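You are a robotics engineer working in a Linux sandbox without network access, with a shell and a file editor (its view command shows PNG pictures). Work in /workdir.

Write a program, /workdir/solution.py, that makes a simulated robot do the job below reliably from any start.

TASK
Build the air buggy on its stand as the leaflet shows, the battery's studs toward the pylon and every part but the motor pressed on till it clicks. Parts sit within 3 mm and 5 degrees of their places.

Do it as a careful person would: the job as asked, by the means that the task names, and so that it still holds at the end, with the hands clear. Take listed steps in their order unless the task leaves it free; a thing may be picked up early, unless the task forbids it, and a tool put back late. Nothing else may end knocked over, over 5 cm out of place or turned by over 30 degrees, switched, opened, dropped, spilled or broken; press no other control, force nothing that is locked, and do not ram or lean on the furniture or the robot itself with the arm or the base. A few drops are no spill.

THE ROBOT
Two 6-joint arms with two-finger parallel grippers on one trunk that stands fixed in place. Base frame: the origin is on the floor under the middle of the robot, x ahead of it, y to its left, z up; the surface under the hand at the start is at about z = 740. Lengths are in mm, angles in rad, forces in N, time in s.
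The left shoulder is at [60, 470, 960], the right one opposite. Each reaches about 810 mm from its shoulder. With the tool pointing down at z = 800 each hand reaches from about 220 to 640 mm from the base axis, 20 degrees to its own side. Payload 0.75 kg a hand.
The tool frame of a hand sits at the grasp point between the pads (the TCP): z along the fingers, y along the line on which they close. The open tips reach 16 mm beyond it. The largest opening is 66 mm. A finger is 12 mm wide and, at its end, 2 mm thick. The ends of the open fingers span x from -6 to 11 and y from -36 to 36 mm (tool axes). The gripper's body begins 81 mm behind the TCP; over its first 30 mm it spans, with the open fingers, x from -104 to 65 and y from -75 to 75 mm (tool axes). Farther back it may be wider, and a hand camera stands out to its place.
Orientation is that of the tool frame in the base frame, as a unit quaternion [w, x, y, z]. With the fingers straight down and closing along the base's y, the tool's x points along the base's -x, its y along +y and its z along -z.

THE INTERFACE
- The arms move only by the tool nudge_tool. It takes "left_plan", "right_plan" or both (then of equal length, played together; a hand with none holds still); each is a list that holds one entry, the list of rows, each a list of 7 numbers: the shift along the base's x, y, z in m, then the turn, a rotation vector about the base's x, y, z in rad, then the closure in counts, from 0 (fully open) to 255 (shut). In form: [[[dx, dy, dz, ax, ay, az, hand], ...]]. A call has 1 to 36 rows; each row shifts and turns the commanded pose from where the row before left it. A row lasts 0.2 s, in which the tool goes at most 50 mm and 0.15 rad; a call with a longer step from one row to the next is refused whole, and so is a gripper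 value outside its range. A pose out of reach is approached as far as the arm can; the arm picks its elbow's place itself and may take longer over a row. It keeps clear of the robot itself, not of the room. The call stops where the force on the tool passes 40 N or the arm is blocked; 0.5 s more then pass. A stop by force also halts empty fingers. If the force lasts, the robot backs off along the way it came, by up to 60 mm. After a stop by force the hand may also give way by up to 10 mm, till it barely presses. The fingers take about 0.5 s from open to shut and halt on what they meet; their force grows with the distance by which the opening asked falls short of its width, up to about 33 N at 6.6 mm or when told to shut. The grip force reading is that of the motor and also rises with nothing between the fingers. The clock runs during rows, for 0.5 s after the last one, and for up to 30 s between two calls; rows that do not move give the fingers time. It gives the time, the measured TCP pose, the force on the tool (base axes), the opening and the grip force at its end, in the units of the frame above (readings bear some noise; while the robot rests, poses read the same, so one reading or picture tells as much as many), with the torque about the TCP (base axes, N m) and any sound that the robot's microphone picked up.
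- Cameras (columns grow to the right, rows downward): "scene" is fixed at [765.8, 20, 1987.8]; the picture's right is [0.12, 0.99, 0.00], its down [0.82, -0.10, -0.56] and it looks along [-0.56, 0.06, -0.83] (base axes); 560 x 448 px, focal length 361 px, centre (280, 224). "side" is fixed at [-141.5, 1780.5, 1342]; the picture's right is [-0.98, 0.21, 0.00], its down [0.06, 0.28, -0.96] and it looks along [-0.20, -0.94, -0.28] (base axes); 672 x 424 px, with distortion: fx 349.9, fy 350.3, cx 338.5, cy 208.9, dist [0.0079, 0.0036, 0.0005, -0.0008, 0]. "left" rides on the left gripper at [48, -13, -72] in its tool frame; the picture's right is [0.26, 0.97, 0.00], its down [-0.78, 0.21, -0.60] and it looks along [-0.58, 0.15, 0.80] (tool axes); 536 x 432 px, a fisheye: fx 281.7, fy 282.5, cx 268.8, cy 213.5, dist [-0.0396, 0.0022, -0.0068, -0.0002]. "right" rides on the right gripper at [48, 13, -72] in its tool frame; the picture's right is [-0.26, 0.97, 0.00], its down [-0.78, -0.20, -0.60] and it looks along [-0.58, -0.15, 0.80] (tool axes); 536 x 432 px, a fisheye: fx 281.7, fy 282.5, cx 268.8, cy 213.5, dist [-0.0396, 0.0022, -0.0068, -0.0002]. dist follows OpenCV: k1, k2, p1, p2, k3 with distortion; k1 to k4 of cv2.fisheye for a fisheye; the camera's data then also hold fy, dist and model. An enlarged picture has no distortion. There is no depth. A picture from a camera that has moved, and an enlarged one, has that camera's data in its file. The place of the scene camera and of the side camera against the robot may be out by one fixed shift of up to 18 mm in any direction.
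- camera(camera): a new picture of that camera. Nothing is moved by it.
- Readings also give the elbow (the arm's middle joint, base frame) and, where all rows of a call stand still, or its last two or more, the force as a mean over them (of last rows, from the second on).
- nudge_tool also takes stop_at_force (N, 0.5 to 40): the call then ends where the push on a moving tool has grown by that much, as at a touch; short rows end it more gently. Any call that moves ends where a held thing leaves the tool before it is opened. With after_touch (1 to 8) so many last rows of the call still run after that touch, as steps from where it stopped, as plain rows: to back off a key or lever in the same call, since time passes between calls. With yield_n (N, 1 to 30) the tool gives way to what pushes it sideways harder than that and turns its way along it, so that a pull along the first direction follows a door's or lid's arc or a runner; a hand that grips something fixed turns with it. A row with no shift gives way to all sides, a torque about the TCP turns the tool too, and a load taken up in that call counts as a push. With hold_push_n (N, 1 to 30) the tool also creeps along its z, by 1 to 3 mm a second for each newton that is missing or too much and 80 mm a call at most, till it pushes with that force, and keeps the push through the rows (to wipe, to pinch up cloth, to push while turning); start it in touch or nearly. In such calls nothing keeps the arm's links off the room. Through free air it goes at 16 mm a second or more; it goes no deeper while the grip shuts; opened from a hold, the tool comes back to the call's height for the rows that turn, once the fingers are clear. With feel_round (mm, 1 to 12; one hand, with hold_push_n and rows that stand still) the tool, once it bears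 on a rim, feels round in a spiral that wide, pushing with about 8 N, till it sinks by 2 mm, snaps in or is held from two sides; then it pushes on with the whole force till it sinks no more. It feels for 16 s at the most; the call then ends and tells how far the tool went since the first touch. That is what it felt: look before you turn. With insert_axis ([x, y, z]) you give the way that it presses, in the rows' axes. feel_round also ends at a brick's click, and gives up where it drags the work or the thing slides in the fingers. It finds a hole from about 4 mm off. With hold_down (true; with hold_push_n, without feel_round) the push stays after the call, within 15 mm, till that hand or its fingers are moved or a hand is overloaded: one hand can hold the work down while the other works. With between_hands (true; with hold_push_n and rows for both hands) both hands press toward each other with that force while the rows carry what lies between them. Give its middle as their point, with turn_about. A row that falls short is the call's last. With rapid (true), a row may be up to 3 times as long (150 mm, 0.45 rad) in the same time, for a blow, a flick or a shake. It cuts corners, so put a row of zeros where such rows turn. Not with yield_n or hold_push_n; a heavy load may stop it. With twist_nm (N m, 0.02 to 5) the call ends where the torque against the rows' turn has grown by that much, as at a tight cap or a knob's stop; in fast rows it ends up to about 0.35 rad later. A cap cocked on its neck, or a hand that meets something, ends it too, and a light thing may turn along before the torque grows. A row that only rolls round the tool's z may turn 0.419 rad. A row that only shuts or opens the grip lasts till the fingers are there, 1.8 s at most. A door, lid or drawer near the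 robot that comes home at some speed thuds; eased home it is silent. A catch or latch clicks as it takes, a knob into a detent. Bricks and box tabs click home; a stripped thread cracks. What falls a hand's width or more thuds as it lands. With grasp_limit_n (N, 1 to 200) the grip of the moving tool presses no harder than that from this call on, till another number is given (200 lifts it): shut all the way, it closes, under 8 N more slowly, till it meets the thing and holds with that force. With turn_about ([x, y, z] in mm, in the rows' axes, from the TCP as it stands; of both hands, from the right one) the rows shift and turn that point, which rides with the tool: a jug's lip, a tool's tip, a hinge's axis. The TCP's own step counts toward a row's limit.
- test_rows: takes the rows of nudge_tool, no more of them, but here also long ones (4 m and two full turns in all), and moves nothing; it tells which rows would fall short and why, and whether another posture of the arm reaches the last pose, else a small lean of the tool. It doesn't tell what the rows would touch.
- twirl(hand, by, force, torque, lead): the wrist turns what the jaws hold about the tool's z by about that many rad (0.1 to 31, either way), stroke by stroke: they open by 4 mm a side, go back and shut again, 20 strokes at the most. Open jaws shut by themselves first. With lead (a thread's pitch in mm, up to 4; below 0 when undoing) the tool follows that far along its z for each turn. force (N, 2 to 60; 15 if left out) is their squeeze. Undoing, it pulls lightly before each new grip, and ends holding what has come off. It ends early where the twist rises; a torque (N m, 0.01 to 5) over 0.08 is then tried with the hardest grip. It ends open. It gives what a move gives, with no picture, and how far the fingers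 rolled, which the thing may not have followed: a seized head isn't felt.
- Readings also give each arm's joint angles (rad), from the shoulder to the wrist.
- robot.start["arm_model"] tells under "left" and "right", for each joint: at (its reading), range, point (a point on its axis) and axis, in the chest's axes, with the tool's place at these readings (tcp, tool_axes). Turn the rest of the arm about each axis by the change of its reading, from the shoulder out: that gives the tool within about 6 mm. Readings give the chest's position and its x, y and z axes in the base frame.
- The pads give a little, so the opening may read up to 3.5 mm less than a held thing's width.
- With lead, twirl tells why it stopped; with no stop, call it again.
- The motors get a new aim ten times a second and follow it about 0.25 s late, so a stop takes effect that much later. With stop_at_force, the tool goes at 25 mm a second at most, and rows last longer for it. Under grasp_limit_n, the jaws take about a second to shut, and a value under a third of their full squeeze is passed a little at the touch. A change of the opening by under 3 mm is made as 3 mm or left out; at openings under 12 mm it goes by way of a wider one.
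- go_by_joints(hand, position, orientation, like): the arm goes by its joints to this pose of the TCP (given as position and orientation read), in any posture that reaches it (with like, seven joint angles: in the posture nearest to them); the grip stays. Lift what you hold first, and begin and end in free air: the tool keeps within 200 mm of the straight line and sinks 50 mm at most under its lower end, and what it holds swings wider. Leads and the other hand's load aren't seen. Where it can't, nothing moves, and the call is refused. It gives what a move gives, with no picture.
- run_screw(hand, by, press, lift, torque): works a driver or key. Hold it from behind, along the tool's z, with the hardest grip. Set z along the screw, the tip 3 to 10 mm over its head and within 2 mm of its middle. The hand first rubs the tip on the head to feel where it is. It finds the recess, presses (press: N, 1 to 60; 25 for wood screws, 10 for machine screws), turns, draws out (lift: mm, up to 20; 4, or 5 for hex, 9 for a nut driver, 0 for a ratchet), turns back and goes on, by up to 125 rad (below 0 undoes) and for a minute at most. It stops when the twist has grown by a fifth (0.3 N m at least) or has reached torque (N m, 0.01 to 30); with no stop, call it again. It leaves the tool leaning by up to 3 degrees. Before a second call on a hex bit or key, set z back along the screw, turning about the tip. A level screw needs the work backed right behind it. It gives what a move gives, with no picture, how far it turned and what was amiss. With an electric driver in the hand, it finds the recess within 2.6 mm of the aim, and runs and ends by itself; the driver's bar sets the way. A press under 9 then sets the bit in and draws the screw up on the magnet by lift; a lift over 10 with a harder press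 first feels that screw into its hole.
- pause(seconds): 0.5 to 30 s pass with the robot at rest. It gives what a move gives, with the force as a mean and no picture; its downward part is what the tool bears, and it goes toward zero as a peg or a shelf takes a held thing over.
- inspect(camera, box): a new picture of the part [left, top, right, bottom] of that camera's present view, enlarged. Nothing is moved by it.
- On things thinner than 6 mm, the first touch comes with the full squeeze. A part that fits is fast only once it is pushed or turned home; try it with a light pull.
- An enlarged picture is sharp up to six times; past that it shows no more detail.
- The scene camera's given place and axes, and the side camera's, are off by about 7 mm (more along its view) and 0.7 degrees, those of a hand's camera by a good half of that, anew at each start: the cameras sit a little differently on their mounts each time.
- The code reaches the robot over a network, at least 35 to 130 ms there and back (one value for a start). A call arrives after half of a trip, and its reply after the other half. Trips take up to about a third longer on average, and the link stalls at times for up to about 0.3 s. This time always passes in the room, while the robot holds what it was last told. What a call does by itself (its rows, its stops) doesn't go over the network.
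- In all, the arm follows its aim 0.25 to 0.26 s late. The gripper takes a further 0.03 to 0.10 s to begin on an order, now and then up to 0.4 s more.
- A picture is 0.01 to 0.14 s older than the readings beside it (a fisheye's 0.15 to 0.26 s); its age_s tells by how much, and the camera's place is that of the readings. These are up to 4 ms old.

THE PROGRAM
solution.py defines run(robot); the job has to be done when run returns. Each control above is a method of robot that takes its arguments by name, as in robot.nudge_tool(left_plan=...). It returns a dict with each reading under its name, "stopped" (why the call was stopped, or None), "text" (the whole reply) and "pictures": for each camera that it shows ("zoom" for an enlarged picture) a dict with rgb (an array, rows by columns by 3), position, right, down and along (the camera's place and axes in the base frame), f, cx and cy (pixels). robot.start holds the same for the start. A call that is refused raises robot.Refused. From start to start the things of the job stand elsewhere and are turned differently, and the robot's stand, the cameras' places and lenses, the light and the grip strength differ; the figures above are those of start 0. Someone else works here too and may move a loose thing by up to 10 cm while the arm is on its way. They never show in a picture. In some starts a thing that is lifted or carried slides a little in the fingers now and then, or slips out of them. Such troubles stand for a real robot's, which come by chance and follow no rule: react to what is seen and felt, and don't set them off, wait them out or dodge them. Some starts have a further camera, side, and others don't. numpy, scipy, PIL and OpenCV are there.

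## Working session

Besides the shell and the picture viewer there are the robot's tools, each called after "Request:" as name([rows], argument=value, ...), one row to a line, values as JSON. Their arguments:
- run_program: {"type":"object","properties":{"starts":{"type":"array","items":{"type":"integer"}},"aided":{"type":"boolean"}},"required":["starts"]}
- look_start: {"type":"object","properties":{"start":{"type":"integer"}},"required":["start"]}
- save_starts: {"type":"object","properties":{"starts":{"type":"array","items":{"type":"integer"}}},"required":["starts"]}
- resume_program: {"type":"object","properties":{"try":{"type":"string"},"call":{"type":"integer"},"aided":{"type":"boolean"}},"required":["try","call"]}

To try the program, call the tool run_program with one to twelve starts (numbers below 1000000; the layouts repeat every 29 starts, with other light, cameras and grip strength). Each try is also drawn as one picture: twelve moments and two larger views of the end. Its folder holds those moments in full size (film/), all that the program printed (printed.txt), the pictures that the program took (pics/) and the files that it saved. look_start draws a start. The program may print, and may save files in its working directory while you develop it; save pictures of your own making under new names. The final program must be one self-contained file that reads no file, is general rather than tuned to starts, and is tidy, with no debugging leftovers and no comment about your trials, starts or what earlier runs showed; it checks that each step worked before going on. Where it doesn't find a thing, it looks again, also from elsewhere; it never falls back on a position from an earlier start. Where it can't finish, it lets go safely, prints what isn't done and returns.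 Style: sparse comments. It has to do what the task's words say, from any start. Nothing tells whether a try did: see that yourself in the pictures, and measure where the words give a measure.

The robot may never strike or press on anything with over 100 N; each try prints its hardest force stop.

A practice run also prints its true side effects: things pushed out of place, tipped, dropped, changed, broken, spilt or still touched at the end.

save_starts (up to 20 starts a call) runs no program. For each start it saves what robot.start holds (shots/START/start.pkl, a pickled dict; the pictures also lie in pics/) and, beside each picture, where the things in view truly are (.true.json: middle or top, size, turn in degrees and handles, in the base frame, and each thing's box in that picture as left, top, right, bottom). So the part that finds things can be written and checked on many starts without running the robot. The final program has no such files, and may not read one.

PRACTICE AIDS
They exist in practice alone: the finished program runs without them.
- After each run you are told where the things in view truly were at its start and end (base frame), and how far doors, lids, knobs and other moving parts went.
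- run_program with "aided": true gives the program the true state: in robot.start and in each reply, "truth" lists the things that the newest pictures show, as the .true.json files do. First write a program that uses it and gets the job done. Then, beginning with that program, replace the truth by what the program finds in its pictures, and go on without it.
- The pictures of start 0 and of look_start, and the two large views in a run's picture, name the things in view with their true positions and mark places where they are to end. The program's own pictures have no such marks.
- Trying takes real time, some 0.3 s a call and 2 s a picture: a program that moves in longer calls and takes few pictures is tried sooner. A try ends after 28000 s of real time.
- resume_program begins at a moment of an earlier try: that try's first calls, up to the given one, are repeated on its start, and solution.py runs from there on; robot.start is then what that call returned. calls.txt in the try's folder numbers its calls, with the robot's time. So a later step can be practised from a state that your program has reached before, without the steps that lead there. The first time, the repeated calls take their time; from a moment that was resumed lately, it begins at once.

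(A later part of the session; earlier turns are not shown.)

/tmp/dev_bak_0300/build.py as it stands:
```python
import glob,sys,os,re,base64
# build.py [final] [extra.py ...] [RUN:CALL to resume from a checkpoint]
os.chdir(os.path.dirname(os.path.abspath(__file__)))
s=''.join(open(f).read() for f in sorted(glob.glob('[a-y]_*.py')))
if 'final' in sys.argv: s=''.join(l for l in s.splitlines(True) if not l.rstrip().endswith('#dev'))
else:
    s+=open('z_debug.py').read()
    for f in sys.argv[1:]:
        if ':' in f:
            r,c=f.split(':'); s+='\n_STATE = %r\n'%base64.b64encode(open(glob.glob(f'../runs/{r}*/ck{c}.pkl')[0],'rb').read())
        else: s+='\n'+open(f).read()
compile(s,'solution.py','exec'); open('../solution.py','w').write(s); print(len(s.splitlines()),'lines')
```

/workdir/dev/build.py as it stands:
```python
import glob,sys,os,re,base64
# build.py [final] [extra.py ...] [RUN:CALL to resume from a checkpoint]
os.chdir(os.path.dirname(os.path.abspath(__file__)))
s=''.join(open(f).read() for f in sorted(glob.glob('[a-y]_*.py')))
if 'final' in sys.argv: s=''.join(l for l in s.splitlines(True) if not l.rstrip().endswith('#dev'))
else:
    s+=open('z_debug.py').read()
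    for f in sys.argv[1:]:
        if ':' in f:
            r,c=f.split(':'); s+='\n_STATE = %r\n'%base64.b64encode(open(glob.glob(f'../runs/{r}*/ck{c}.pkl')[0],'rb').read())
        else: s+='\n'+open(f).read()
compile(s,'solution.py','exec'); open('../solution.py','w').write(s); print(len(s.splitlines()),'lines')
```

```bash
cd /workdir/dev; python build.py final; cp ../solution.py /tmp/final.py; wc /tmp/final.py; awk 'length>140' /tmp/final.py | wc -l; python -m pyflakes /tmp/final.py 2>&1 | head; grep -n '#' /tmp/final.py | head -60; sed -n 1,420p /tmp/final.py
```

```text
1980 lines
  1980  13333 104397 /tmp/final.py
1
python3.13: No module named pyflakes
23:# ---------------------------------------------------------------- poses
91:# ---------------------------------------------------------------- shapes
231:# ---------------------------------------------------------------- pictures
398:# ---------------------------------------------------------------- the kit
564:# ---------------------------------------------------------------- the arms' geometry
606:# ---------------------------------------------------------------- moving an arm
805:# ---------------------------------------------------------------- choosing poses and ways
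1058:# ---------------------------------------------------------------- knowing where things are
1060:COLOURS = {  # hue in degrees, saturation and value: from, to
1237:    # ------------------------------------------------------------ the chassis and the calibration
1326:    # ------------------------------------------------------------ loose parts
1372:        # A motor or a switch that has fallen on its red end shows only grey.
1455:                        # Where a part lies, the leaflet's easel cannot stand.
1465:# ---------------------------------------------------------------- handling the parts
1548:    # ------------------------------------------------------------ looking
1611:    # ------------------------------------------------------------ taking and setting down
1724:    # ------------------------------------------------------------ pressing on
1766:        # Beyond the stand's ends, a push from above leans toward its middle, so that the buggy doesn't tip.
1778:                    # Caught on the rim: it draws back and lines up again.
1791:                    # A wheel's push is kept from lifting the chassis, and turns with it as far as the stand lets it.
1803:            # It is let go just above its seat, so that the fingertips open over the cradle's walls.
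1847:                # These look much the same upside down, and then go in without a click.
1883:    # ------------------------------------------------------------ the job
"""Builds the air buggy with two soft arms, guided by edge models fitted to the hand cameras' pictures.

Lengths are in mm, angles in rad, forces in N. Poses are 4x4 matrices. Every part is modelled as it
sits on the finished buggy: x across it, y toward the pylon, z up.
"""
import contextlib
import functools
import itertools

import cv2
import numpy as np
from scipy.spatial import ConvexHull
from scipy.spatial.transform import Rotation

X, Y, Z = np.eye(3)
DEG = np.pi / 180


class Trouble(Exception):
    pass


# ---------------------------------------------------------------- poses

def turn(vector):
    return cv2.Rodrigues(np.asarray(vector, float))[0]


def turn_of(matrix):
    return Rotation.from_matrix(matrix).as_rotvec()


def pose(place=(0, 0, 0), rotation=np.eye(3)):
    out = np.eye(4)
    out[:3, :3], out[:3, 3] = rotation, place
    return out


def spin(vector):
    return pose(rotation=turn(vector))


def inverse(a):
    return pose(-a[:3, :3].T @ a[:3, 3], a[:3, :3].T)


def carry(a, points):
    return np.asarray(points, float) @ a[:3, :3].T + a[:3, 3]


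def shifted(a, step):
    """The pose moved by step[:3] and turned about its own origin by step[3:], in the outer axes."""
    return pose(a[:3, 3] + step[:3], turn(step[3:]) @ a[:3, :3] if len(step) > 3 else a[:3, :3])


def raised(poses, step):
    out = np.array(poses)
    out[..., :3, 3] += step
    return out


def gap(a, b):
    """The step that takes pose a to pose b."""
    return np.r_[b[:3, 3] - a[:3, 3], turn_of(b[:3, :3] @ a[:3, :3].T)]


def size(v):
    return np.linalg.norm(v, axis=-1)


def unit(v):
    return v / (size(v)[..., None] + 1e-12)


def skew(v):
    return np.cross(np.eye(3), v)


def lever(frame, point):
    """What a step of the frame, in its own axes, does to a pose that rides on it at the point."""
    axes = frame[:3, :3]
    return np.block([[axes, skew(frame[:3, 3] - point) @ axes], [0 * axes, axes]])


def spread(shift, tilt, axes=np.eye(3)):
    """Covariance of a step, from its deviations (mm, degrees) along the given axes."""
    both = np.kron(np.eye(2), axes)
    return both @ np.diag(np.r_[np.ones(3) * shift, np.ones(3) * tilt * DEG] ** 2) @ both.T


# ---------------------------------------------------------------- shapes

class Solid:
    """A convex piece of a shape. A plain one only hides or blocks; a dull one shows no edges but its outline."""

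    def __init__(self, points, plain=False, dull=False):
        hull = ConvexHull(np.asarray(points, float))
        self.points, self.plain, self.dull = hull.points[hull.vertices], plain, dull
        self.planes = np.unique(hull.equations.round(5), axis=0)
        self.low, self.high, self.volume = self.points.min(0), self.points.max(0), hull.volume
        self.middle = (self.low + self.high) / 2
        self.radius = size(self.points - self.middle).max()
        normals = hull.equations[:, :3]
        self.edges = [(*hull.points[np.delete(hull.simplices[i], k)], normals[i], normals[j])
                      for i, near in enumerate(hull.neighbors) for k, j in enumerate(near)
                      if i < j and normals[i] @ normals[j] < 0.9999]

    def distance(self, points):
        return (points @ self.planes[:, :3].T + self.planes[:, 3]).max(1)

    def blocks(self, points, eye):
        """Which of the sight lines from the points to the eye pass through the piece."""
        rays, out = eye - points, np.zeros(len(points), bool)
        along = np.clip(((self.middle - points) * rays).sum(1) / (rays * rays).sum(1), 0, 1)
        near = size(points + along[:, None] * rays - self.middle) < self.radius
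        if near.any():
            slope = rays[near] @ self.planes[:, :3].T + 1e-9
            cut = -(points[near] @ self.planes[:, :3].T + self.planes[:, 3] + 0.04) / slope
            out[near] = np.where(slope < 0, cut, 0).max(1).clip(0) < np.where(slope > 0, cut, 1).min(1).clip(None, 1)
        return out


def corners(xs, ys, zs):
    return list(itertools.product(*[(-v, v) if np.isscalar(v) else v for v in (xs, ys, zs)]))


def block(xs, ys, zs, plain=False):
    return Solid(corners(xs, ys, zs), plain)


def bevelled(x, y, low, high, bevel):
    return Solid(corners(x, y, (low, high - bevel)) + corners(x - bevel, y - bevel, [high]))


def ring(radius, height, at=(0, 0), axis=2, sides=32):
    angle = np.arange(sides) * 2 * np.pi / sides
    points = np.c_[at[0] + radius * np.cos(angle), at[1] + radius * np.sin(angle)]
    return np.insert(points, axis, height, axis=1)


def lathe(profile, at=(0, 0), axis=2, sides=32, **looks):
    return Solid(np.vstack([ring(r, h, at, axis, sides) for r, h in profile]), **looks)


def walls(axis, outer, thick, half, low, high, chamfer, middle=0):
    """Two facing walls across the x or y axis, with their inner top edges chamfered."""
    inner = outer - thick
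    section = [(outer, low), (outer, high), (inner + chamfer, high), (inner, high - chamfer), (inner, low)]
    return [Solid(np.array([(s * a, b, z) if axis == 0 else (b, s * a, z) for a, z in section for b in (-half, half)]) + middle * Y)
            for s in (-1, 1)]


def frame(x, y, thick, *heights):
    return walls(0, x, thick, y, *heights) + walls(1, y, thick, x, *heights)


class Shape:
    """Convex solids and closed outlines drawn on them, with points sampled along all their edges."""

    def __init__(self, solids, outlines=(), pitch=0.8):
        self.solids, self.outlines = solids, outlines
        self.points = np.vstack([s.points for s in solids])
        self.low, self.high = self.points.min(0), self.points.max(0)
        self.middle, self.radius = (self.low + self.high) / 2, size(self.high - self.low) / 2
        edges = [(*e, -1 if s.dull else 0.88) for s in solids if not s.plain for e in s.edges]
        for line, normal in outlines:
            line = np.asarray(line, float)
            edges += [(a, b, normal, normal, 2) for a, b in zip(line, np.roll(line, -1, 0))]
        rows = []
        for a, b, n1, n2, sharp in edges:
            n = max(1, round(size(b - a) / pitch))
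            rows += [np.r_[a + (b - a) * (i + 0.5) / n, (b - a) / n, n1, n2, sharp] for i in range(n)]
        rows = np.reshape(rows, (-1, 13))
        rows = rows[(rows[:, 12] > 1) | ~self.seam(rows)]
        self.at, self.run, self.left, self.right = (rows[:, i:i + 3] for i in (0, 3, 6, 9))
        self.crease = (self.left * self.right).sum(1) < rows[:, 12]
        skin = np.vstack([np.linspace(a, b, int(size(b - a) / max(2, size(b - a) / 12)) + 2) for s in solids for a, b, *_ in s.edges])
        self.skin = skin[np.unique((skin / 1.5).round(), axis=0, return_index=True)[1]]

    def distance(self, points):
        return np.min([s.distance(points) for s in self.solids], axis=0)

    def nearest(self, points, limit):
        """The least distance of the points from the shape, or the limit."""
        points = points[((points > self.low - limit) & (points < self.high + limit)).all(1)]
        for solid in self.solids if len(points) else ():
            near = points[((points > solid.low - limit) & (points < solid.high + limit)).all(1)]
            limit = min(limit, solid.distance(near).min()) if len(near) else limit
        return limit

    def seam(self, rows):
        """Edge samples that are buried, or where the face goes on in a neighbouring solid."""
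        at, run = rows[:, :3], unit(rows[:, 3:6])
        out = self.distance(at) < -0.02
        for mine, other in ((rows[:, 6:9], rows[:, 9:12]), (rows[:, 9:12], rows[:, 6:9])):
            onward = np.cross(run, mine)
            beyond = at + 0.1 * onward * np.sign((onward * other).sum(1))[:, None]
            out |= ((self.distance(beyond - 0.01 * mine) < 0) & (self.distance(beyond + 0.01 * mine) > 0)
                    & (self.distance(at + 0.03 * unit(mine + other)) > 0))
        return out

    def hides(self, points, eye):
        out = np.zeros(len(points), bool)
        for solid in self.solids:
            out[~out] = solid.blocks(points[~out], eye)
        return out

    def seen(self, eye):
        """The edge samples that show from the eye, as creases or as the outline."""
        a, b = ((eye - self.at) * self.left).sum(1) > 0, ((eye - self.at) * self.right).sum(1) > 0
        index = np.flatnonzero(np.where(self.crease, a | b, a != b))
        return index[~self.hides(self.at[index], eye)]


def clearance(first, second, limit):
    """The least distance between two lists of (shape, pose), or the limit."""
    for (a, at), (b, bt) in itertools.product(first, second):
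        if size(carry(at, a.middle) - carry(bt, b.middle)) < a.radius + b.radius + limit:
            between = inverse(at) @ bt
            limit = min(a.nearest(carry(between, b.skin), limit), b.nearest(carry(inverse(between), a.skin), limit))
        if limit <= 0:
            break
    return limit


def joined(bodies):
    return Shape([Solid(carry(at, s.points), s.plain, s.dull) for shape, at in bodies for s in shape.solids],
                 [(carry(at, line), at[:3, :3] @ normal) for shape, at in bodies for line, normal in shape.outlines])


# ---------------------------------------------------------------- pictures

class Picture:
    """An enlarged, undistorted picture with its edge strength by direction."""

    def __init__(self, data, camera=np.eye(4)):
        self.camera = camera
        self.rgb, self.f, self.centre = data['rgb'], data['f'], np.array([data['cx'], data['cy']]) - 0.5
        self.limit = np.array(self.rgb.shape[1::-1])
        self.smooth = cv2.GaussianBlur(self.rgb.astype(np.float32), (0, 0), 0.9)
        gx, gy = (cv2.Sobel(self.smooth, -1, *order, scale=1 / 8) for order in ((1, 0), (0, 1)))
        self.tensor = np.dstack([(gx * gx).sum(2), (gx * gy).sum(2), (gy * gy).sum(2)])
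        light = cv2.GaussianBlur(self.smooth.mean(2), (0, 0), 3)
        self.floor = 0.9 + 0.016 * light + 0.8 * np.sqrt(np.median(self.tensor[..., 0] + self.tensor[..., 2]))
        self.maps = {}

    def halved(self):
        cx, cy = (self.centre + 0.5) / 2
        rgb = cv2.resize(self.rgb, None, fx=0.5, fy=0.5, interpolation=cv2.INTER_AREA)
        return Picture(dict(rgb=rgb, f=self.f / 2, cx=cx, cy=cy), self.camera)

    def project(self, points):
        return self.f * points[:, :2] / np.maximum(points[:, 2:], 1) + self.centre

    def ray(self, pixel):
        return unit(np.r_[(pixel - self.centre) / self.f, 1])

    def inside(self, pixels, border=4):
        return ((pixels > border) & (pixels < self.limit - 1 - border)).all(-1)

    def shows(self, points):
        """Whether the body that the points span may be in view."""
        low, high = (edge * points[:, 2:] / self.f for edge in (-self.centre, self.limit - self.centre))
        return not ((points[:, :2] < low).all(0).any() or (points[:, :2] > high).all(0).any())

    @staticmethod
    def strength(tensor, nx, ny, floor):
        across = tensor[..., 0] * nx * nx + 2 * tensor[..., 1] * nx * ny + tensor[..., 2] * ny * ny
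        along = tensor[..., 0] + tensor[..., 2] - across
        clean = np.maximum(np.sqrt(np.abs(across)) - 1.5 * np.sqrt(np.abs(along)), 0) / floor
        return np.sqrt(np.abs(across)), clean ** 2 / (1 + clean ** 2)

    def edges_near(self, pixels, normals, reach):
        """For each pixel the offset along its normal to the likeliest edge, and how sure that edge is."""
        steps = np.arange(-np.ceil(reach) - 1, np.ceil(reach) + 1.1, 0.5)
        grid = (pixels[:, None] + steps[:, None] * normals[:, None]).astype(np.float32)
        tensor, floor = (cv2.remap(m, grid, None, cv2.INTER_LINEAR, borderMode=cv2.BORDER_REPLICATE)
                         for m in (self.tensor, self.floor))
        raw, sure = self.strength(tensor, normals[:, :1], normals[:, 1:], floor)
        before, here, after = raw[:, :-4], raw[:, 2:-2], raw[:, 4:]
        peak = (here >= raw[:, 1:-3]) & (here > raw[:, 3:-1]) & (here > before) & (here > after)
        best = (peak * sure[:, 2:-2] * np.exp(-(steps[2:-2] / reach) ** 2 * 1.5)).argmax(1)
        pick = np.arange(len(pixels)), best
        fine = 0.5 * (after[pick] - before[pick]) / np.maximum(2 * here[pick] - before[pick] - after[pick], 1e-6)
        return steps[2:-2][best] + np.clip(fine, -0.6, 0.6), (peak * sure[:, 2:-2])[pick]

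    def votes(self, pixels, normals, weights, reach, cell):
        """Mean edge support of the pixels for each shift by whole cells within the reach."""
        if cell not in self.maps:
            angles = np.arange(12) * np.pi / 12
            maps = [self.strength(self.tensor, np.float32(np.cos(a)), np.float32(np.sin(a)), self.floor)[1] for a in angles]
            self.maps[cell] = np.stack([cv2.GaussianBlur(cv2.dilate(m, np.ones((cell | 1, cell | 1))), (0, 0), 0.5 * cell)
                                        [::cell, ::cell] for m in maps])
        n = int(np.ceil(reach / cell))
        windows = np.lib.stride_tricks.sliding_window_view(
            np.pad(self.maps[cell], ((0, 0), (n, n + 1), (n, n + 1))), (2 * n + 1, 2 * n + 1), axis=(1, 2))
        way = np.round(np.arctan2(normals[:, 1], normals[:, 0]) * 12 / np.pi).astype(int) % 12
        u, v = np.round(pixels / cell).astype(int).T
        return np.tensordot(weights / weights.sum(), windows[way, v, u], 1), np.arange(-n, n + 1) * cell


class Fit:
    """Fits a shape's pose to a picture. Inside, poses are in the camera's frame.

    screens are (shape, pose) pairs that may hide it; riders are shapes that hide it and move with it.
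    A pose in which less than `least` mm of edges show scores lower for it.
    """

    def __init__(self, picture, shape, screens=(), riders=(), least=0):
        self.picture, self.shape, self.riders, self.least = picture, shape, riders, least
        self.screens = [(solid, inverse(at) @ picture.camera) for s, at in screens for solid in s.solids
                        if picture.shows(carry(inverse(picture.camera) @ at, solid.points))]
        self.middles = np.array([carry(inverse(back), solid.middle) for solid, back in self.screens])
        self.radii = np.array([solid.radius for solid, _ in self.screens])

    def samples(self, at):
        eye = inverse(at)[:3, 3]
        index = self.shape.seen(eye)
        for shape in self.riders:
            index = index[~shape.hides(self.shape.at[index], eye)]
        if self.screens:
            middle = carry(at, self.shape.middle)
            along = (self.middles @ middle / (middle @ middle)).clip(0, 1)
            for k in np.flatnonzero(size(self.middles - along[:, None] * middle) < self.radii + self.shape.radius):
                solid, back = self.screens[k]
                index = index[~solid.blocks(carry(back @ at, self.shape.at[index]), back[:3, 3])]
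        return index

    def trace(self, at, index):
        points = carry(at, self.shape.at[index])
        pixels = self.picture.project(points)
        run = self.picture.project(points + self.shape.run[index] @ at[:3, :3].T) - pixels
        keep = self.picture.inside(pixels) & (points[:, 2] > 15)
        return points[keep], pixels[keep], unit(run[keep, ::-1] * [1, -1]), size(run[keep])

    def length(self, at):
        """How many mm of edges show in this pose of the base frame."""
        at = inverse(self.picture.camera) @ at
        return self.trace(at, self.samples(at))[3].sum() * size(at[:3, 3]) / self.picture.f

    def slide(self, at, index, reach):
        """The edge support after the best of the sideways shifts up to the reach (mm), and that pose."""
        points, pixels, normals, length = self.trace(at, index)
        if len(points) < 12:
            return 0, at
        scale = self.picture.f / np.median(points[:, 2])
        reach = max(reach * scale, 4)
        thin = slice(None, None, len(points) // 300 + 1)
        votes, shifts = self.picture.votes(pixels[thin], normals[thin], length[thin], reach, 2 if reach < 25 else 4 if reach < 60 else 6)
        votes = votes * (1 - 0.1 * (shifts[:, None] ** 2 + shifts ** 2) / reach ** 2)
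        v, u = np.unravel_index(votes.argmax(), votes.shape)
        return votes.max() * length.sum() / max(length.sum(), self.least * scale), shifted(at, np.array([shifts[u], shifts[v], 0]) / scale)

    def equations(self, at, index, reach):
        points, pixels, normals, length = self.trace(at, index)
        if not len(points):
            return np.zeros((0, 6)), length, length, length
        offset, sure = self.picture.edges_near(pixels, normals, reach)
        slope = np.c_[normals, -(normals * points[:, :2]).sum(1) / points[:, 2]] * (self.picture.f / points[:, 2:])
        return np.c_[slope, np.cross(points - at[:3, 3], slope)], offset, sure, length

    def refine(self, at, prior, doubt, reaches=(9, 7, 5, 4, 3, 2.5, 2, 2)):
        """Returns the share of the edges that the picture bears out, the pose and its covariance."""
        belief = np.linalg.inv(doubt)
        for k, reach in enumerate(reaches):
            if k % 4 == 0:
                index = self.samples(at)
            slope, offset, sure, length = self.equations(at, index, reach)
            step, pull = np.zeros(6), gap(at, prior)
            for _ in range(3):
                weight = sure * length / 25 / (1 + ((offset - slope @ step) / (0.3 * reach)) ** 2) ** 2
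                firm = belief + slope.T @ (slope * weight[:, None])
                step = np.linalg.solve(firm, belief @ pull + slope.T @ (weight * offset))
            at = shifted(at, step)
        support = (length * np.minimum(2 * sure, 1) * np.exp(-((offset - slope @ step) / 1.4) ** 2)).sum()
        return support / (max(length.sum(), self.least * self.picture.f / size(at[:3, 3])) + 60), at, np.linalg.inv(firm)

    def best(self, guesses, doubt, tries=8, keep=4):
        """The best fit near any of the guessed poses. Takes and gives poses and covariances in the base frame."""
        camera = self.picture.camera
        axes = np.kron(np.eye(2), camera[:3, :3])
        doubt = axes.T @ doubt @ axes
        reach = 2.5 * np.sqrt(np.diag(doubt)[:2].max())
        draws = np.random.default_rng(0).normal(size=(tries, 6)) @ np.linalg.cholesky(doubt).T
        draws[0], starts = 0, []
        for prior in inverse(camera) @ np.reshape(guesses, (-1, 4, 4)):
            index, ray = self.samples(prior), unit(prior[:3, 3])
            starts += [(*self.slide(shifted(prior, np.r_[ray * (ray @ d[:3]), d[3:]]), index, reach), prior) for d in draws]
        fits = []
        for _, at, prior in sorted(starts, key=lambda s: -s[0])[:keep]:
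            score, at, covariance = self.refine(at, prior, doubt)
            fits.append((score - 0.002 * gap(prior, at) @ np.linalg.solve(doubt, gap(prior, at)), at, prior))
        _, at, prior = max(fits, key=lambda f: f[0])
        score, at, covariance = self.refine(at, prior, doubt, (5, 3, 2, 2))
        return score, camera @ at, axes @ covariance @ axes.T


# ---------------------------------------------------------------- the kit

MAT, TABLE = -32, -57


def chassis():
    solids = [block(28, (-98, 85), (-4.6, 0)), *frame(16, 26.8, 2.5, 0, 8, 1.2), *frame(13.2, 10.2, 2.8, 0, 12, 1.2, 62),
              block(37.5, 31, (MAT, -4.6), True), block(23, 50, (MAT, -4.6), True)]
    for s in (-1, 1):
        solids += [lathe([(2.5, 0), (2.5, 9.2), (1.7, 10)], (s * 16, -89)), lathe([(6.8, 0), (6.8, 11)], (s * 7, -54)),
                   block((s * 29, s * 37), 25, (-4.6, 1), True)]
        for y in (-58, 58):
            solids += [lathe([(2, s * 30), (2, s * 39.4), (1.4, s * 40)], (y, -10), 0, 16),
                       lathe([(4, s * 28), (4, s * 30)], (y, -10), 0, 16),
                       block((s * 24, s * 28), (y - 7, y + 7), (-15, -4.6), True)]
    return Shape(solids, [(ring(3.37, 11, (s * 7, -54)), Z) for s in (-1, 1)])


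def wheel():
    tyre = lathe([(19.2, -6.5), (21, -5), (21, 5), (19.2, 6.5)], axis=0, sides=48, dull=True)
    rings = ((15, -1), (15, 1), (5, -1), (3.3, -1), (4.5, 1))
    return Shape([tyre], [(ring(r, s * 6.5, axis=0), s * X) for r, s in rings])
```

```bash
sed -n 420,805p /tmp/final.py
```

```text
def battery():
    body = Solid(corners(13.25, (-24, 21), (0, 16)) + corners(12.05, (-22.8, 19.8), [17.2]))
    return Shape([body] + [lathe([(3.2, 21), (3.2, 24)], (x, 8.2), 1) for x in (-6.3, 6.3)])


def cab():
    roof = Solid(corners(17, (-16, 27), [21]) + corners(15, (-4, 25), [36]))
    lines = [(ring(4.2, 47, (0, 11)), Z),
             ([(-14, -14.7, 22.9), (14, -14.7, 22.9), (13, -5.9, 33.9), (-13, -5.9, 33.9)], unit(np.array([0, -5, 4])))]
    lines += [([(s * 16.75, -9, 24), (s * 16.75, 21, 24), (s * 15.45, 20, 34), (s * 15.45, -2, 34)], s * X) for s in (-1, 1)]
    return Shape([block(18.65, 29.5, (0, 21)), roof, lathe([(7, 36), (7, 47)], (0, 11))], lines)


def switch():
    return Shape([bevelled(13, 8, 0, 12.7, 1), lathe([(5, 12.7), (5, 15.7), (4, 16.7)])]
                 + [lathe([(1.4, -10), (2, -9.4), (2, 0)], (x, 0), sides=16) for x in (-7, 7)])


def bumper():
    return Shape([block(30, 7, (0, 13.5))], [(ring(2.85, z, (x, 0)), normal) for x in (-16, 16) for z, normal in ((13.5, Z), (0, -Z))])


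def pylon():
    head = Solid(corners(10, 7, [40]) + corners(12.9, 15.5, (44, 47)))
    return Shape([block(10, 7, (0, 40)), head, *walls(0, 12.9, 2.6, 12.9, 47, 53, 1.2), *walls(1, 15.5, 2.6, 12.9, 47, 51, 1)])


def motor():
    def section(y, bevel):
        angles = np.linspace(-1, 1, 9) * np.arcsin((7.5 - bevel) / (10 - bevel))
        return [(s * (10 - bevel) * np.cos(a), y, (10 - bevel) * np.sin(a)) for a in angles for s in (-1, 1)]

    can = Solid(section(-12.6, 0.9) + section(-11.7, 0) + section(11.7, 0) + section(12.6, 0.9))
    return Shape([can, lathe([(3, 12.6), (3, 14)], axis=1, sides=16), lathe([(1, 14), (1, 22)], axis=1, sides=12)],
                 [([(-6, -7.6, s * 7.5), (6, -7.6, s * 7.5)], s * Z) for s in (-1, 1)])


def clamp():
    return Shape([bevelled(15.5, 8, 13.2, 17.2, 1.2)] + [block((s * 15.5, s * 13), 8, (0, 13.2)) for s in (-1, 1)])


def beacon():
    dome = [(6.2 * np.cos(a), 16.7 + 7.1 * np.sin(a)) for a in np.linspace(0, 1.156, 6)]
    return Shape([lathe([(7, 0), (7, 10.8)]), lathe([(6.2, 10.8), *dome]), lathe([(1.4, -10), (2, -9.4), (2, 0)], sides=16)])


def propeller():
    stations = np.array([(5.8, 3, 1.4), (8.7, 4.95, 2.5), (12.6, 7.3, 2.95), (16.5, 9, 2.85), (20.4, 9.45, 2.9), (23.8, 8.3, 2.9),
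                         (26.5, 6.2, 2.85), (28.45, 3.55, 1.8)])
    solids = [lathe([(6, 2.5), (6, 15), (5, 16)], axis=1), lathe([(3.3, 0), (3.3, 2.5)], axis=1, sides=16)]
    lines = [(ring(2.4, 0, axis=1), -Y)]
    for k in range(3):
        lead, trail = (carry(spin(Y * k * 120 * DEG), stations[:, [1, 2, 0]] * [s, s, 1] + 7.5 * Y) for s in (1, -1))
        lines += [(np.vstack([lead, trail[::-1]]), Y), (np.vstack([lead, trail[::-1]]) - 1.5 * Y, -Y)]
        inner = [0.9 * a + 0.1 * b for a, b in ((lead, trail), (trail, lead))]
        solids += [Solid([edge[j] - t * Y for edge in inner for j in (i, i + 1) for t in (0.3, 1.2)], True) for i in range(len(lead) - 1)]
    return Shape(solids, lines)


def turns(axis, count):
    return np.array([spin(axis * 2 * np.pi * k / count) for k in range(count)])


class Kind:
    """A kind of part.

    It goes on along `way` and is guided over the last `travel` mm, while the other hand bears down on the work
    with the force `steady`. `twins` are the turns that leave it looking the same. `sites` are the (middle, axis,
    width, cost) of its grips, which keep out of `sweep`; `spares` serve only to turn it over. It is laid out in
    the pose `stored` above the mat, maybe in a holder.
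    """

    def __init__(self, name, shape, colour, seats, travel, sites, way=-Z, twins=turns(Z, 1), stored=pose(), holder=None,
                 steady=0, sweep=(), spares=()):
        self.name, self.shape, self.colour, self.seats, self.travel, self.sites = name, shape, colour, seats, travel, sites
        self.way, self.twins, self.stored, self.holder, self.steady = way, twins, stored, holder and Shape(holder), steady
        self.bulk, self.spares = Shape([*shape.solids, *sweep]) if sweep else shape, spares


def tube(radius, height, x=0):
    return lathe([(radius, -height), (radius, -0.2)], (x, 0), sides=16, plain=True)


CHASSIS = Kind('chassis', chassis(), 'wood', [], 0, [], stored=pose(-MAT * Z))
WHEEL = Kind('wheel', wheel(), 'red', [pose((s * 36.7, y, -10), turn(Z * np.pi * (s < 0))) for s in (1, -1) for y in (-58, 58)], 10,
             [((x, 0, z), Y, 42, c) for x, z, c in ((0, 1, 0), (2, 1, .2), (2, 3, .4), (3.5, 3, .9), (2, 6, 1.5), (4, 4.5, 1.5),
                                                    (5.5, 4.5, 2.2), (4, 6, 2.5), (6, 2, 2.5), (6, 6, 4), (-3, 0, 1))],
             way=-X, twins=turns(X, 24), stored=pose(21 * Z), steady=20,
             holder=[block(10, 12, (-21, -13), True), block(7, 17, (-21, -17.5), True)])
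BATTERY = Kind('battery', battery(), 'purple', [pose()], 8,
               [((0, -1.5, z), X, 26.5, c) for z, c in ((8.6, 0), (13, .2), (15, .6), (16.5, 1.5))]
               + [((0, -1.5, 8.6), Z, 17.2, 1)],
               spares=[((x, 0, 8.2), Y, 48, 2) for x in (-6.3, 6.3)] + [((0, y, z), X, 26.5, 1) for y in (-12, 10) for z in (5, 11)])
CAB = Kind('cab', cab(), 'teal', [pose()], 8,
           [((0, y, z), X, 37.3, c) for y, z, c in ((0, 12, 0), (0, 16, .3), (-12, 14, 1), (12, 14, 1))]
           + [((0, 0, 14), Y, 59, 3)], spares=[((0, y, 6), X, 37.3, 1) for y in (-20, 20)])
SWITCH = Kind('switch', switch(), 'red', [pose((0, -54, 11))], 10,
              [((0, 0, z), axis, w, c) for axis, w in ((X, 26), (Y, 16)) for z, c in ((6, 0), (8.5, .3), (10.5, 1))],
              twins=turns(Z, 2), stored=pose(11.3 * Z), holder=[tube(7, 11.3, x) for x in (-7, 7)], spares=[((0, 3.5, 4), X, 26, 1)])
BUMPER = Kind('bumper', bumper(), 'white', [pose((0, -89, 0))], 10,
              [((0, 0, z), Y, 14, c) for z, c in ((6.75, 0), (9, .3), (11, 1))] + [((0, 0, 6.75), Z, 13.5, 1), ((0, 0, 8), X, 60, 4)],
              twins=turns(Z, 2), steady=22, spares=[((0, 3, z), X, 60, 4) for z in (3.5, 10)] + [((0, 0, 3), Y, 14, 1)])
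PYLON = Kind('pylon', pylon(), 'blue', [pose((0, 62, 0))], 12,
             [((0, 0, 47), X, 25.8, 0), ((0, 0, 46.5), Y, 31, 0), ((0, 0, 28), X, 20, 0), ((0, 0, 24), Y, 14, 0)],
             twins=turns(Z, 2), holder=[block(15.7, 12.7, (0, 12), True)])
MOTOR = Kind('motor', motor(), 'red', [pose((0, 62, 54.5))], 6,
             [((0, 0, z), X, 20, c) for z, c in ((0, 0), (2.5, .2), (4, .6), (5.5, 2))] + [((0, 0, 0), Z, 15, 2)],
             twins=turns(Y, 2), stored=pose(15.3 * Z), holder=[block(10, 12, (-15.3, -7.6), True)],
             spares=[((7, 0, z), Y, 25.2, 2) for z in (-3, 3)] + [((0, y, 2), X, 20, 1) for y in (-7, 7)])
CLAMP = Kind('clamp', clamp(), 'yellow', [pose((0, 62, 48.8))], 4.2,
             [((0, 0, z), X, 31, c) for z, c in ((12, 0), (8.6, .5))] + [((x, 0, 11), Y, 16, 3) for x in (-11, 11)],
             twins=turns(Z, 2))
BEACON = Kind('beacon', beacon(), 'red', [pose((0, 11, 47))], 10,
              [((0, 0, z), X, 14, c) for z, c in ((6, 0), (8, .3), (10, 1))],
              twins=turns(Z, 24), stored=pose(11.3 * Z), holder=[tube(8.3, 11.3)])
PROPELLER = Kind('propeller', propeller(), 'orange', [pose((0, 76, 54.5), turn(Y * 90 * DEG))], 8,
                 [((0, y, 0), turn(Y * a * DEG) @ X, 12, c) for a in range(0, 60, 15)
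                  for y, c in ((13.3, 0), (14, .2), (14.7, .6), (15.7, 1.6))],
                 way=-Y, twins=turns(Y, 3), stored=pose(12 * Z, turn(X * 90 * DEG)),
                 holder=[lathe([(4, -12), (4, -0.2)], axis=1, sides=16, plain=True)], steady=22,
                 sweep=[lathe([(28.5, 4), (28.5, 10)], axis=1, plain=True)],
                 spares=[((0, 6.8, 20), unit(np.array([9.45, 2.9, 0])), 19.8, 3)])
LEAFLET = [WHEEL] * 4 + [BATTERY, CAB, SWITCH, BUMPER, PYLON, MOTOR, CLAMP, PROPELLER, BEACON]
BOARD = block((-150, 140), 300, (TABLE, MAT), True)
ROOM = Shape([BOARD, block(600, 700, (TABLE - 50, TABLE), True)])
EASEL = Shape([Solid(corners((0, 240), 250, [TABLE]) + corners((120, 240), 250, [190]), True)])

PAD, TIP = np.array([3.5, 0, 13]), np.array([3.5, 0, 16])


@functools.cache
def hand(opening, body=True):
    """The gripper in its tool frame, with a margin round its body; only the fingers' ends have edges to look for."""
    solids = [block(35, 82, (-130, -74), True), block((-111, 72), 35, (-145, -74), True),
              block((30, 76), 38, (-110, -68), True), block(40, 55, (-230, -125), True)] if body else []
    for s in (-1, 1):
        tip, knee, root = (np.array(corners(xs, (s * (opening / 2 + a), s * (opening / 2 + b)), [z])) for xs, a, b, z in
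                           (((-1.4, 8.4), -0.15, 2, 16), ((-13.9, 15.8), 3.4, 17.8, -20), ((-30, 28), 8, 31, -70)))
        solids += [Solid(np.vstack([tip, knee])), Solid(np.vstack([knee, root]), True)]
    return Shape(solids)


# ---------------------------------------------------------------- the arms' geometry

SIDE = {'left': -1, 'right': 1}
UPPER, FORE, HAND = np.array([60., 0, 300]), 300., 199.7
LOWEST = np.array([-3.05, -1.81, 0.30, -3.05, -1.83, -3.05])
HIGHEST = np.array([3.05, 1.22, 3.10, 3.05, 2.19, 3.05])


def chain(shoulder, q):
    """The tool's pose, and a point on and the direction of each joint's axis."""
    waist = turn(Z * q[0])
    upper = waist @ turn(Y * q[1])
    fore = upper @ turn(Y * q[2])
    rolled = fore @ turn(Z * q[3])
    tool = rolled @ turn(Y * q[4]) @ turn(Z * q[5])
    elbow = shoulder + upper @ UPPER
    wrist = elbow + FORE * fore[:, 2]
    return (pose(wrist + HAND * tool[:, 2], tool), np.array([shoulder, shoulder, elbow, wrist, wrist, wrist]),
            np.array([Z, waist[:, 1], waist[:, 1], fore[:, 2], rolled[:, 1], tool[:, 2]]))


def jacobian(shoulder, q, point=(0, 0, 0)):
    tool, points, axes = chain(shoulder, q)
    return np.vstack([np.cross(axes, carry(tool, point) - points).T, axes.T])


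def joints_for(shoulder, tools):
    """Joint angles (elbow up, wrist bent down) for one or many tool poses; NaN where they are out of reach."""
    tools = np.asarray(tools)
    x, y, z = np.moveaxis(tools[..., :3, 3] - HAND * tools[..., :3, 2] - shoulder, -1, 0)
    out, length, upper = np.hypot(x, y), np.sqrt(x * x + y * y + z * z), size(UPPER)
    bend = (length ** 2 - upper ** 2 - FORE ** 2) / (2 * upper * FORE)
    bend = np.arccos(np.where(np.abs(bend) < 1, bend, np.nan))
    lift = np.arctan2(out, z) - np.arctan2(FORE * np.sin(bend), upper + FORE * np.cos(bend))
    crank, waist, slope = np.arctan2(UPPER[0], UPPER[2]), np.arctan2(y, x), lift + bend
    cw, sw, cs, ss = np.cos(waist), np.sin(waist), np.cos(slope), np.sin(slope)
    fore = np.stack([np.stack(axis, -1) for axis in ((cw * cs, sw * cs, -ss), (-sw, cw, 0 * cw), (cw * ss, sw * ss, cs))], -2)
    m = fore @ tools[..., :3, :3]
    return np.stack([waist, lift - crank, bend + crank, np.arctan2(m[..., 1, 2], m[..., 0, 2]),
                     np.arccos(np.clip(m[..., 2, 2], -1, 1)), np.arctan2(m[..., 2, 1], -m[..., 2, 0])], -1)


# ---------------------------------------------------------------- moving an arm

STIFFNESS = np.array([55, 290, 265, 150, 175, 20]) * 1000.
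PLAY = np.array([2, 14, 5, 2.5, 3, 3]) / 1000
OPEN, LEAD = 66, 66


class Stopped(Trouble):
    pass


class Arm:
    """One arm: its calibration, and moves that allow for the sag and the friction of its joints."""

    def __init__(self, robot, name):
        self.robot, self.name, self.partner, self.lost = robot, name, None, True
        self.shoulder = np.array([60, -470 * SIDE[name], 960.])
        self.flips = np.array([SIDE[name], 1, 1, SIDE[name], 1, SIDE[name]])
        self.offsets, self.base = np.zeros(6), self.shoulder.copy()
        self.sag, self.side, self.closure, self.clicks = np.array([0, -0.02, 0, 0, 0, 0]), np.zeros(6), 0, 0
        self.read(robot.start)
        self.lens = robot.start['pictures'].get(name) or robot.camera(camera=name)['pictures'][name]
        axes = Rotation.from_matrix(np.array([self.lens[k] for k in ('right', 'down', 'along')]).T).as_matrix()
        self.mount = inverse(chain(self.shoulder, self.q)[0]) @ pose(self.lens['position'], axes)
        self.home = pose([230, -400 * SIDE[name], 1010], np.diag([-1, 1, -1]))

    def read(self, reply):
        q = np.delete(reply[self.name + '_joint angles'], 2) * self.flips
        slope = jacobian(self.shoulder, q)[:3]
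        miss = reply[self.name + '_position'] - chain(self.shoulder, q)[0][:3, 3]
        self.q = q + slope.T @ np.linalg.solve(slope @ slope.T + 1e4 * np.eye(3), miss)
        self.width = reply[self.name + '_grip_width']
        self.force = np.array(reply.get(self.name + '_mean force', reply[self.name + '_force']))

    def call(self, control, **arguments):
        """Calls the robot. A stop or a row that falls short leaves it unsure where the commands stand."""
        try:
            reply = getattr(self.robot, control)(**arguments)
        except self.robot.Refused as refusal:
            self.aim, self.lost = self.q + self.sag, True
            raise Stopped(f'a move of the {self.name} arm was refused: {refusal}') from None
        for arm in (self, self.partner):
            arm.read(reply)
        self.clicks += any(word in reply['text'].partition('heard:')[2] for word in ('snap', 'click'))
        if reply['stopped']:
            for arm in (self, self.partner):
                arm.aim, arm.lost = arm.q + arm.sag / 2, True
            raise Stopped(f'the {self.name} arm was stopped: {reply["stopped"]}')
        if 'out of reach' in reply['text']:
            self.aim, self.lost = self.q + self.sag, True
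            raise Stopped(f'the {self.name} arm fell short')

    def pose_at(self, q):
        return chain(self.base, q + self.offsets)[0]

    def joints(self, tools):
        return joints_for(self.base, tools) - self.offsets

    @property
    def tool(self):
        return self.pose_at(self.q)

    @property
    def camera(self):
        return self.tool @ self.mount

    def jump(self, tool):
        """Goes through free air to a commanded pose, which also tells where the command stands."""
        self.aim = self.joints(tool) + self.sag
        aim = chain(self.shoulder, self.aim)[0]
        self.call('go_by_joints', hand=self.name, position=aim[:3, 3].tolist(), like=np.insert(self.aim * self.flips, 2, 0).tolist(),
                  orientation=np.roll(Rotation.from_matrix(aim[:3, :3]).as_quat(), 1).tolist())
        self.side, self.lost = np.zeros(6), False

    def regain(self):
        if self.lost:
            self.jump(self.tool)

    def send(self, aims):
        rows, last = [], chain(self.shoulder, self.aim)[0]
        for aim in aims:
            step = gap(last, chain(self.shoulder, aim)[0])
            for q in np.linspace(self.aim, aim, int(max(size(step[:3]) / 40, size(step[3:]) / 0.125)) + 2)[1:]:
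                tool = chain(self.shoulder, q)[0]
                rows.append([*(gap(last, tool) * [.001, .001, .001, 1, 1, 1]).round(9).tolist(), self.closure])
                last = tool
            self.aim = aim
        for k in range(0, len(rows), 36):
            try:
                self.call('nudge_tool', **{self.name + '_plan': [rows[k:k + 36]]})
            except Stopped:
                for arm in (self, self.partner):
                    with contextlib.suppress(Stopped):
                        arm.regain()
                raise

    def follow(self, path):
        aims, last = [], self.q
        for q in path:
            self.side = np.clip(self.side + (q - last) / 0.002, -1, 1)
            aims.append(q + self.sag + PLAY * self.side)
            last = q
        self.send(aims + aims[-1:])
        self.sag += 0.4 * np.clip(self.aim - self.q - self.sag - PLAY * self.side, -0.02, 0.02)
        self.sag[0] = np.clip(self.sag[0], -0.006, 0.006)

    def slide(self, goal, pace=8):
        """A straight move that slows toward its end."""
        start = self.tool
        step = gap(start, goal)
        share = np.linspace(0, 1, int(1.5 * max(size(step[:3]), 200 * size(step[3:])) / pace) + 3)[1:]
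        path = self.joints([shifted(start, step * s) for s in 1 - (1 - share) ** 1.5])
        if np.isnan(path).any():
            raise Trouble(f'the {self.name} arm cannot reach that far')
        self.follow(path)

    def miss(self, goal, point):
        tool = self.tool
        return np.r_[carry(goal, point) - carry(tool, point), gap(tool, goal)[3:]]

    def correct(self, goal, point, way, slack):
        """One small step toward the goal. The point of the tool frame counts most, and less along the way."""
        weight = np.kron(np.diag([1., 20]), np.eye(3))
        weight[:3, :3] -= (1 - slack) * np.outer(way, way)
        slope = weight @ jacobian(self.base, self.q + self.offsets, point)
        miss, lag = weight @ self.miss(goal, point), self.aim - self.q - self.sag
        effort = np.array([10., 10, 10, 5, 5, 1])
        step = np.linalg.solve(slope.T @ slope + np.diag(effort ** 2), slope.T @ miss)
        if step[1] * lag[1] < 0.3 * PLAY[1] * abs(step[1]) and abs(step[1]) < 0.004:
            effort[1] = 2000
            step = np.linalg.solve(slope.T @ slope + np.diag(effort ** 2), slope.T @ miss)
        moving, sign = np.abs(step) * size(slope.T) > 0.15, np.sign(step)
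        lag = np.where(moving, sign * np.clip(sign * lag, 0.6 * PLAY, 2 * PLAY + 0.008), lag)
        self.side = np.where(moving, sign, self.side)
        self.send([self.q + 0.85 * step + self.sag + lag] * 2)

    def settle(self, goal, point=PAD, way=Z, across=0.35, along=0.8, tries=10):
        for _ in range(tries + 1):
            miss = self.miss(goal, point)
            ahead = miss[:3] @ way
            if size(miss[:3] - ahead * way) < across and abs(ahead) < along and size(miss[3:]) < 1.2 * DEG:
                return True
            self.correct(goal, point, way, 1 if abs(ahead) > along else 0.3)
        return False

    def lower(self, goal):
        """Sinks toward the goal in small steps, till it is there or something is in the way."""
        heights = [np.inf, np.inf, -self.miss(goal, PAD)[2]]
        while 1 < heights[-1] < heights[-3] - 1:
            self.correct(raised(goal, max(heights[-1] - 4, 0) * Z), PAD, Z, 1)
            heights.append(-self.miss(goal, PAD)[2])

    def bear(self, force, point, goal):
        """Presses with the force at the point of the tool frame, keeps the goal's attitude and gives way sideways.

        The waist is so soft that a level push takes a long lead of the command. A little force across the
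        push shortens that lead, and what exceeds LEAD is given only for a moment.
        """
        slope = jacobian(self.base, self.q + self.offsets, point)
        give, across = slope[:3, 0] * size(slope[:3, 0]) / STIFFNESS[0], unit(np.cross(force, Z))
        if abs(give @ force) > LEAD:
            force = force - across * np.clip((give @ force - LEAD * np.sign(give @ force)) / (give @ across), -6.5, 6.5)
        back = np.linalg.pinv(slope, 1e-5)
        self.side = np.clip(back[:, :3] @ unit(force) / 0.001, -1, 1)
        upright = back[:, 3:] @ np.clip(gap(self.tool, goal)[3:], -DEG, DEG) * 0.7
        rest, lead = self.q + upright + self.sag + PLAY * self.side, slope[:3].T @ force / STIFFNESS
        share = next((s for s in np.arange(1, 0, -0.02) if size(gap(self.tool, self.pose_at(rest + s * lead))[:3]) < LEAD + 4), 0)
        held = rest + share * lead
        steps = int(size(slope[:3] @ (held - self.aim)) / 12) + 1
        self.send([*np.linspace(self.aim, held, steps + 1)[1:], *[rest + lead] * (2 if share < 1 else 0), held])

    def grip(self, width):
        closure = int(np.clip(round((OPEN - width) * 255 / OPEN), 0, 255))
        if closure != self.closure:
            self.closure = closure
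            self.send([self.aim] * 3)

    def fingers(self, body=True):
        return hand(round(2 * self.width) / 2, body)

    def photograph(self, points, margin):
        """An enlarged picture round the points, or None if they are out of view."""
        self.send([self.aim])
        seen = carry(inverse(self.camera), points)
        seen = seen[seen[:, 2] > 0.4 * size(seen)]
        if not len(seen):
            return None
        flat = seen[:, :2] / seen[:, 2:]
        half = max(np.ptp(flat, axis=0).max() / 2 + margin / seen[:, 2].mean(), 0.14)
        square = (flat.min(0) + flat.max(0)) / 2 + half * np.array([(-1, -1), (-1, 1), (1, -1), (1, 1)])
        lens = self.lens
        matrix = np.array([[lens['f'], 0, lens['cx']], [0, lens['fy'], lens['cy']], [0, 0, 1.]])
        u, v = np.sort(cv2.fisheye.distortPoints(square[None], matrix, np.array(lens['dist'], float))[0].T)
        left, top, right, bottom = np.clip([u[1], v[1], u[2], v[2]], 0, np.tile(lens['rgb'].shape[1::-1], 2)).round().astype(int).tolist()
        if min(right - left, bottom - top) < 24:
            return None
        return Picture(self.robot.inspect(camera=self.name, box=[left, top, right, bottom])['pictures']['zoom'], self.camera)


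# ---------------------------------------------------------------- choosing poses and ways
```

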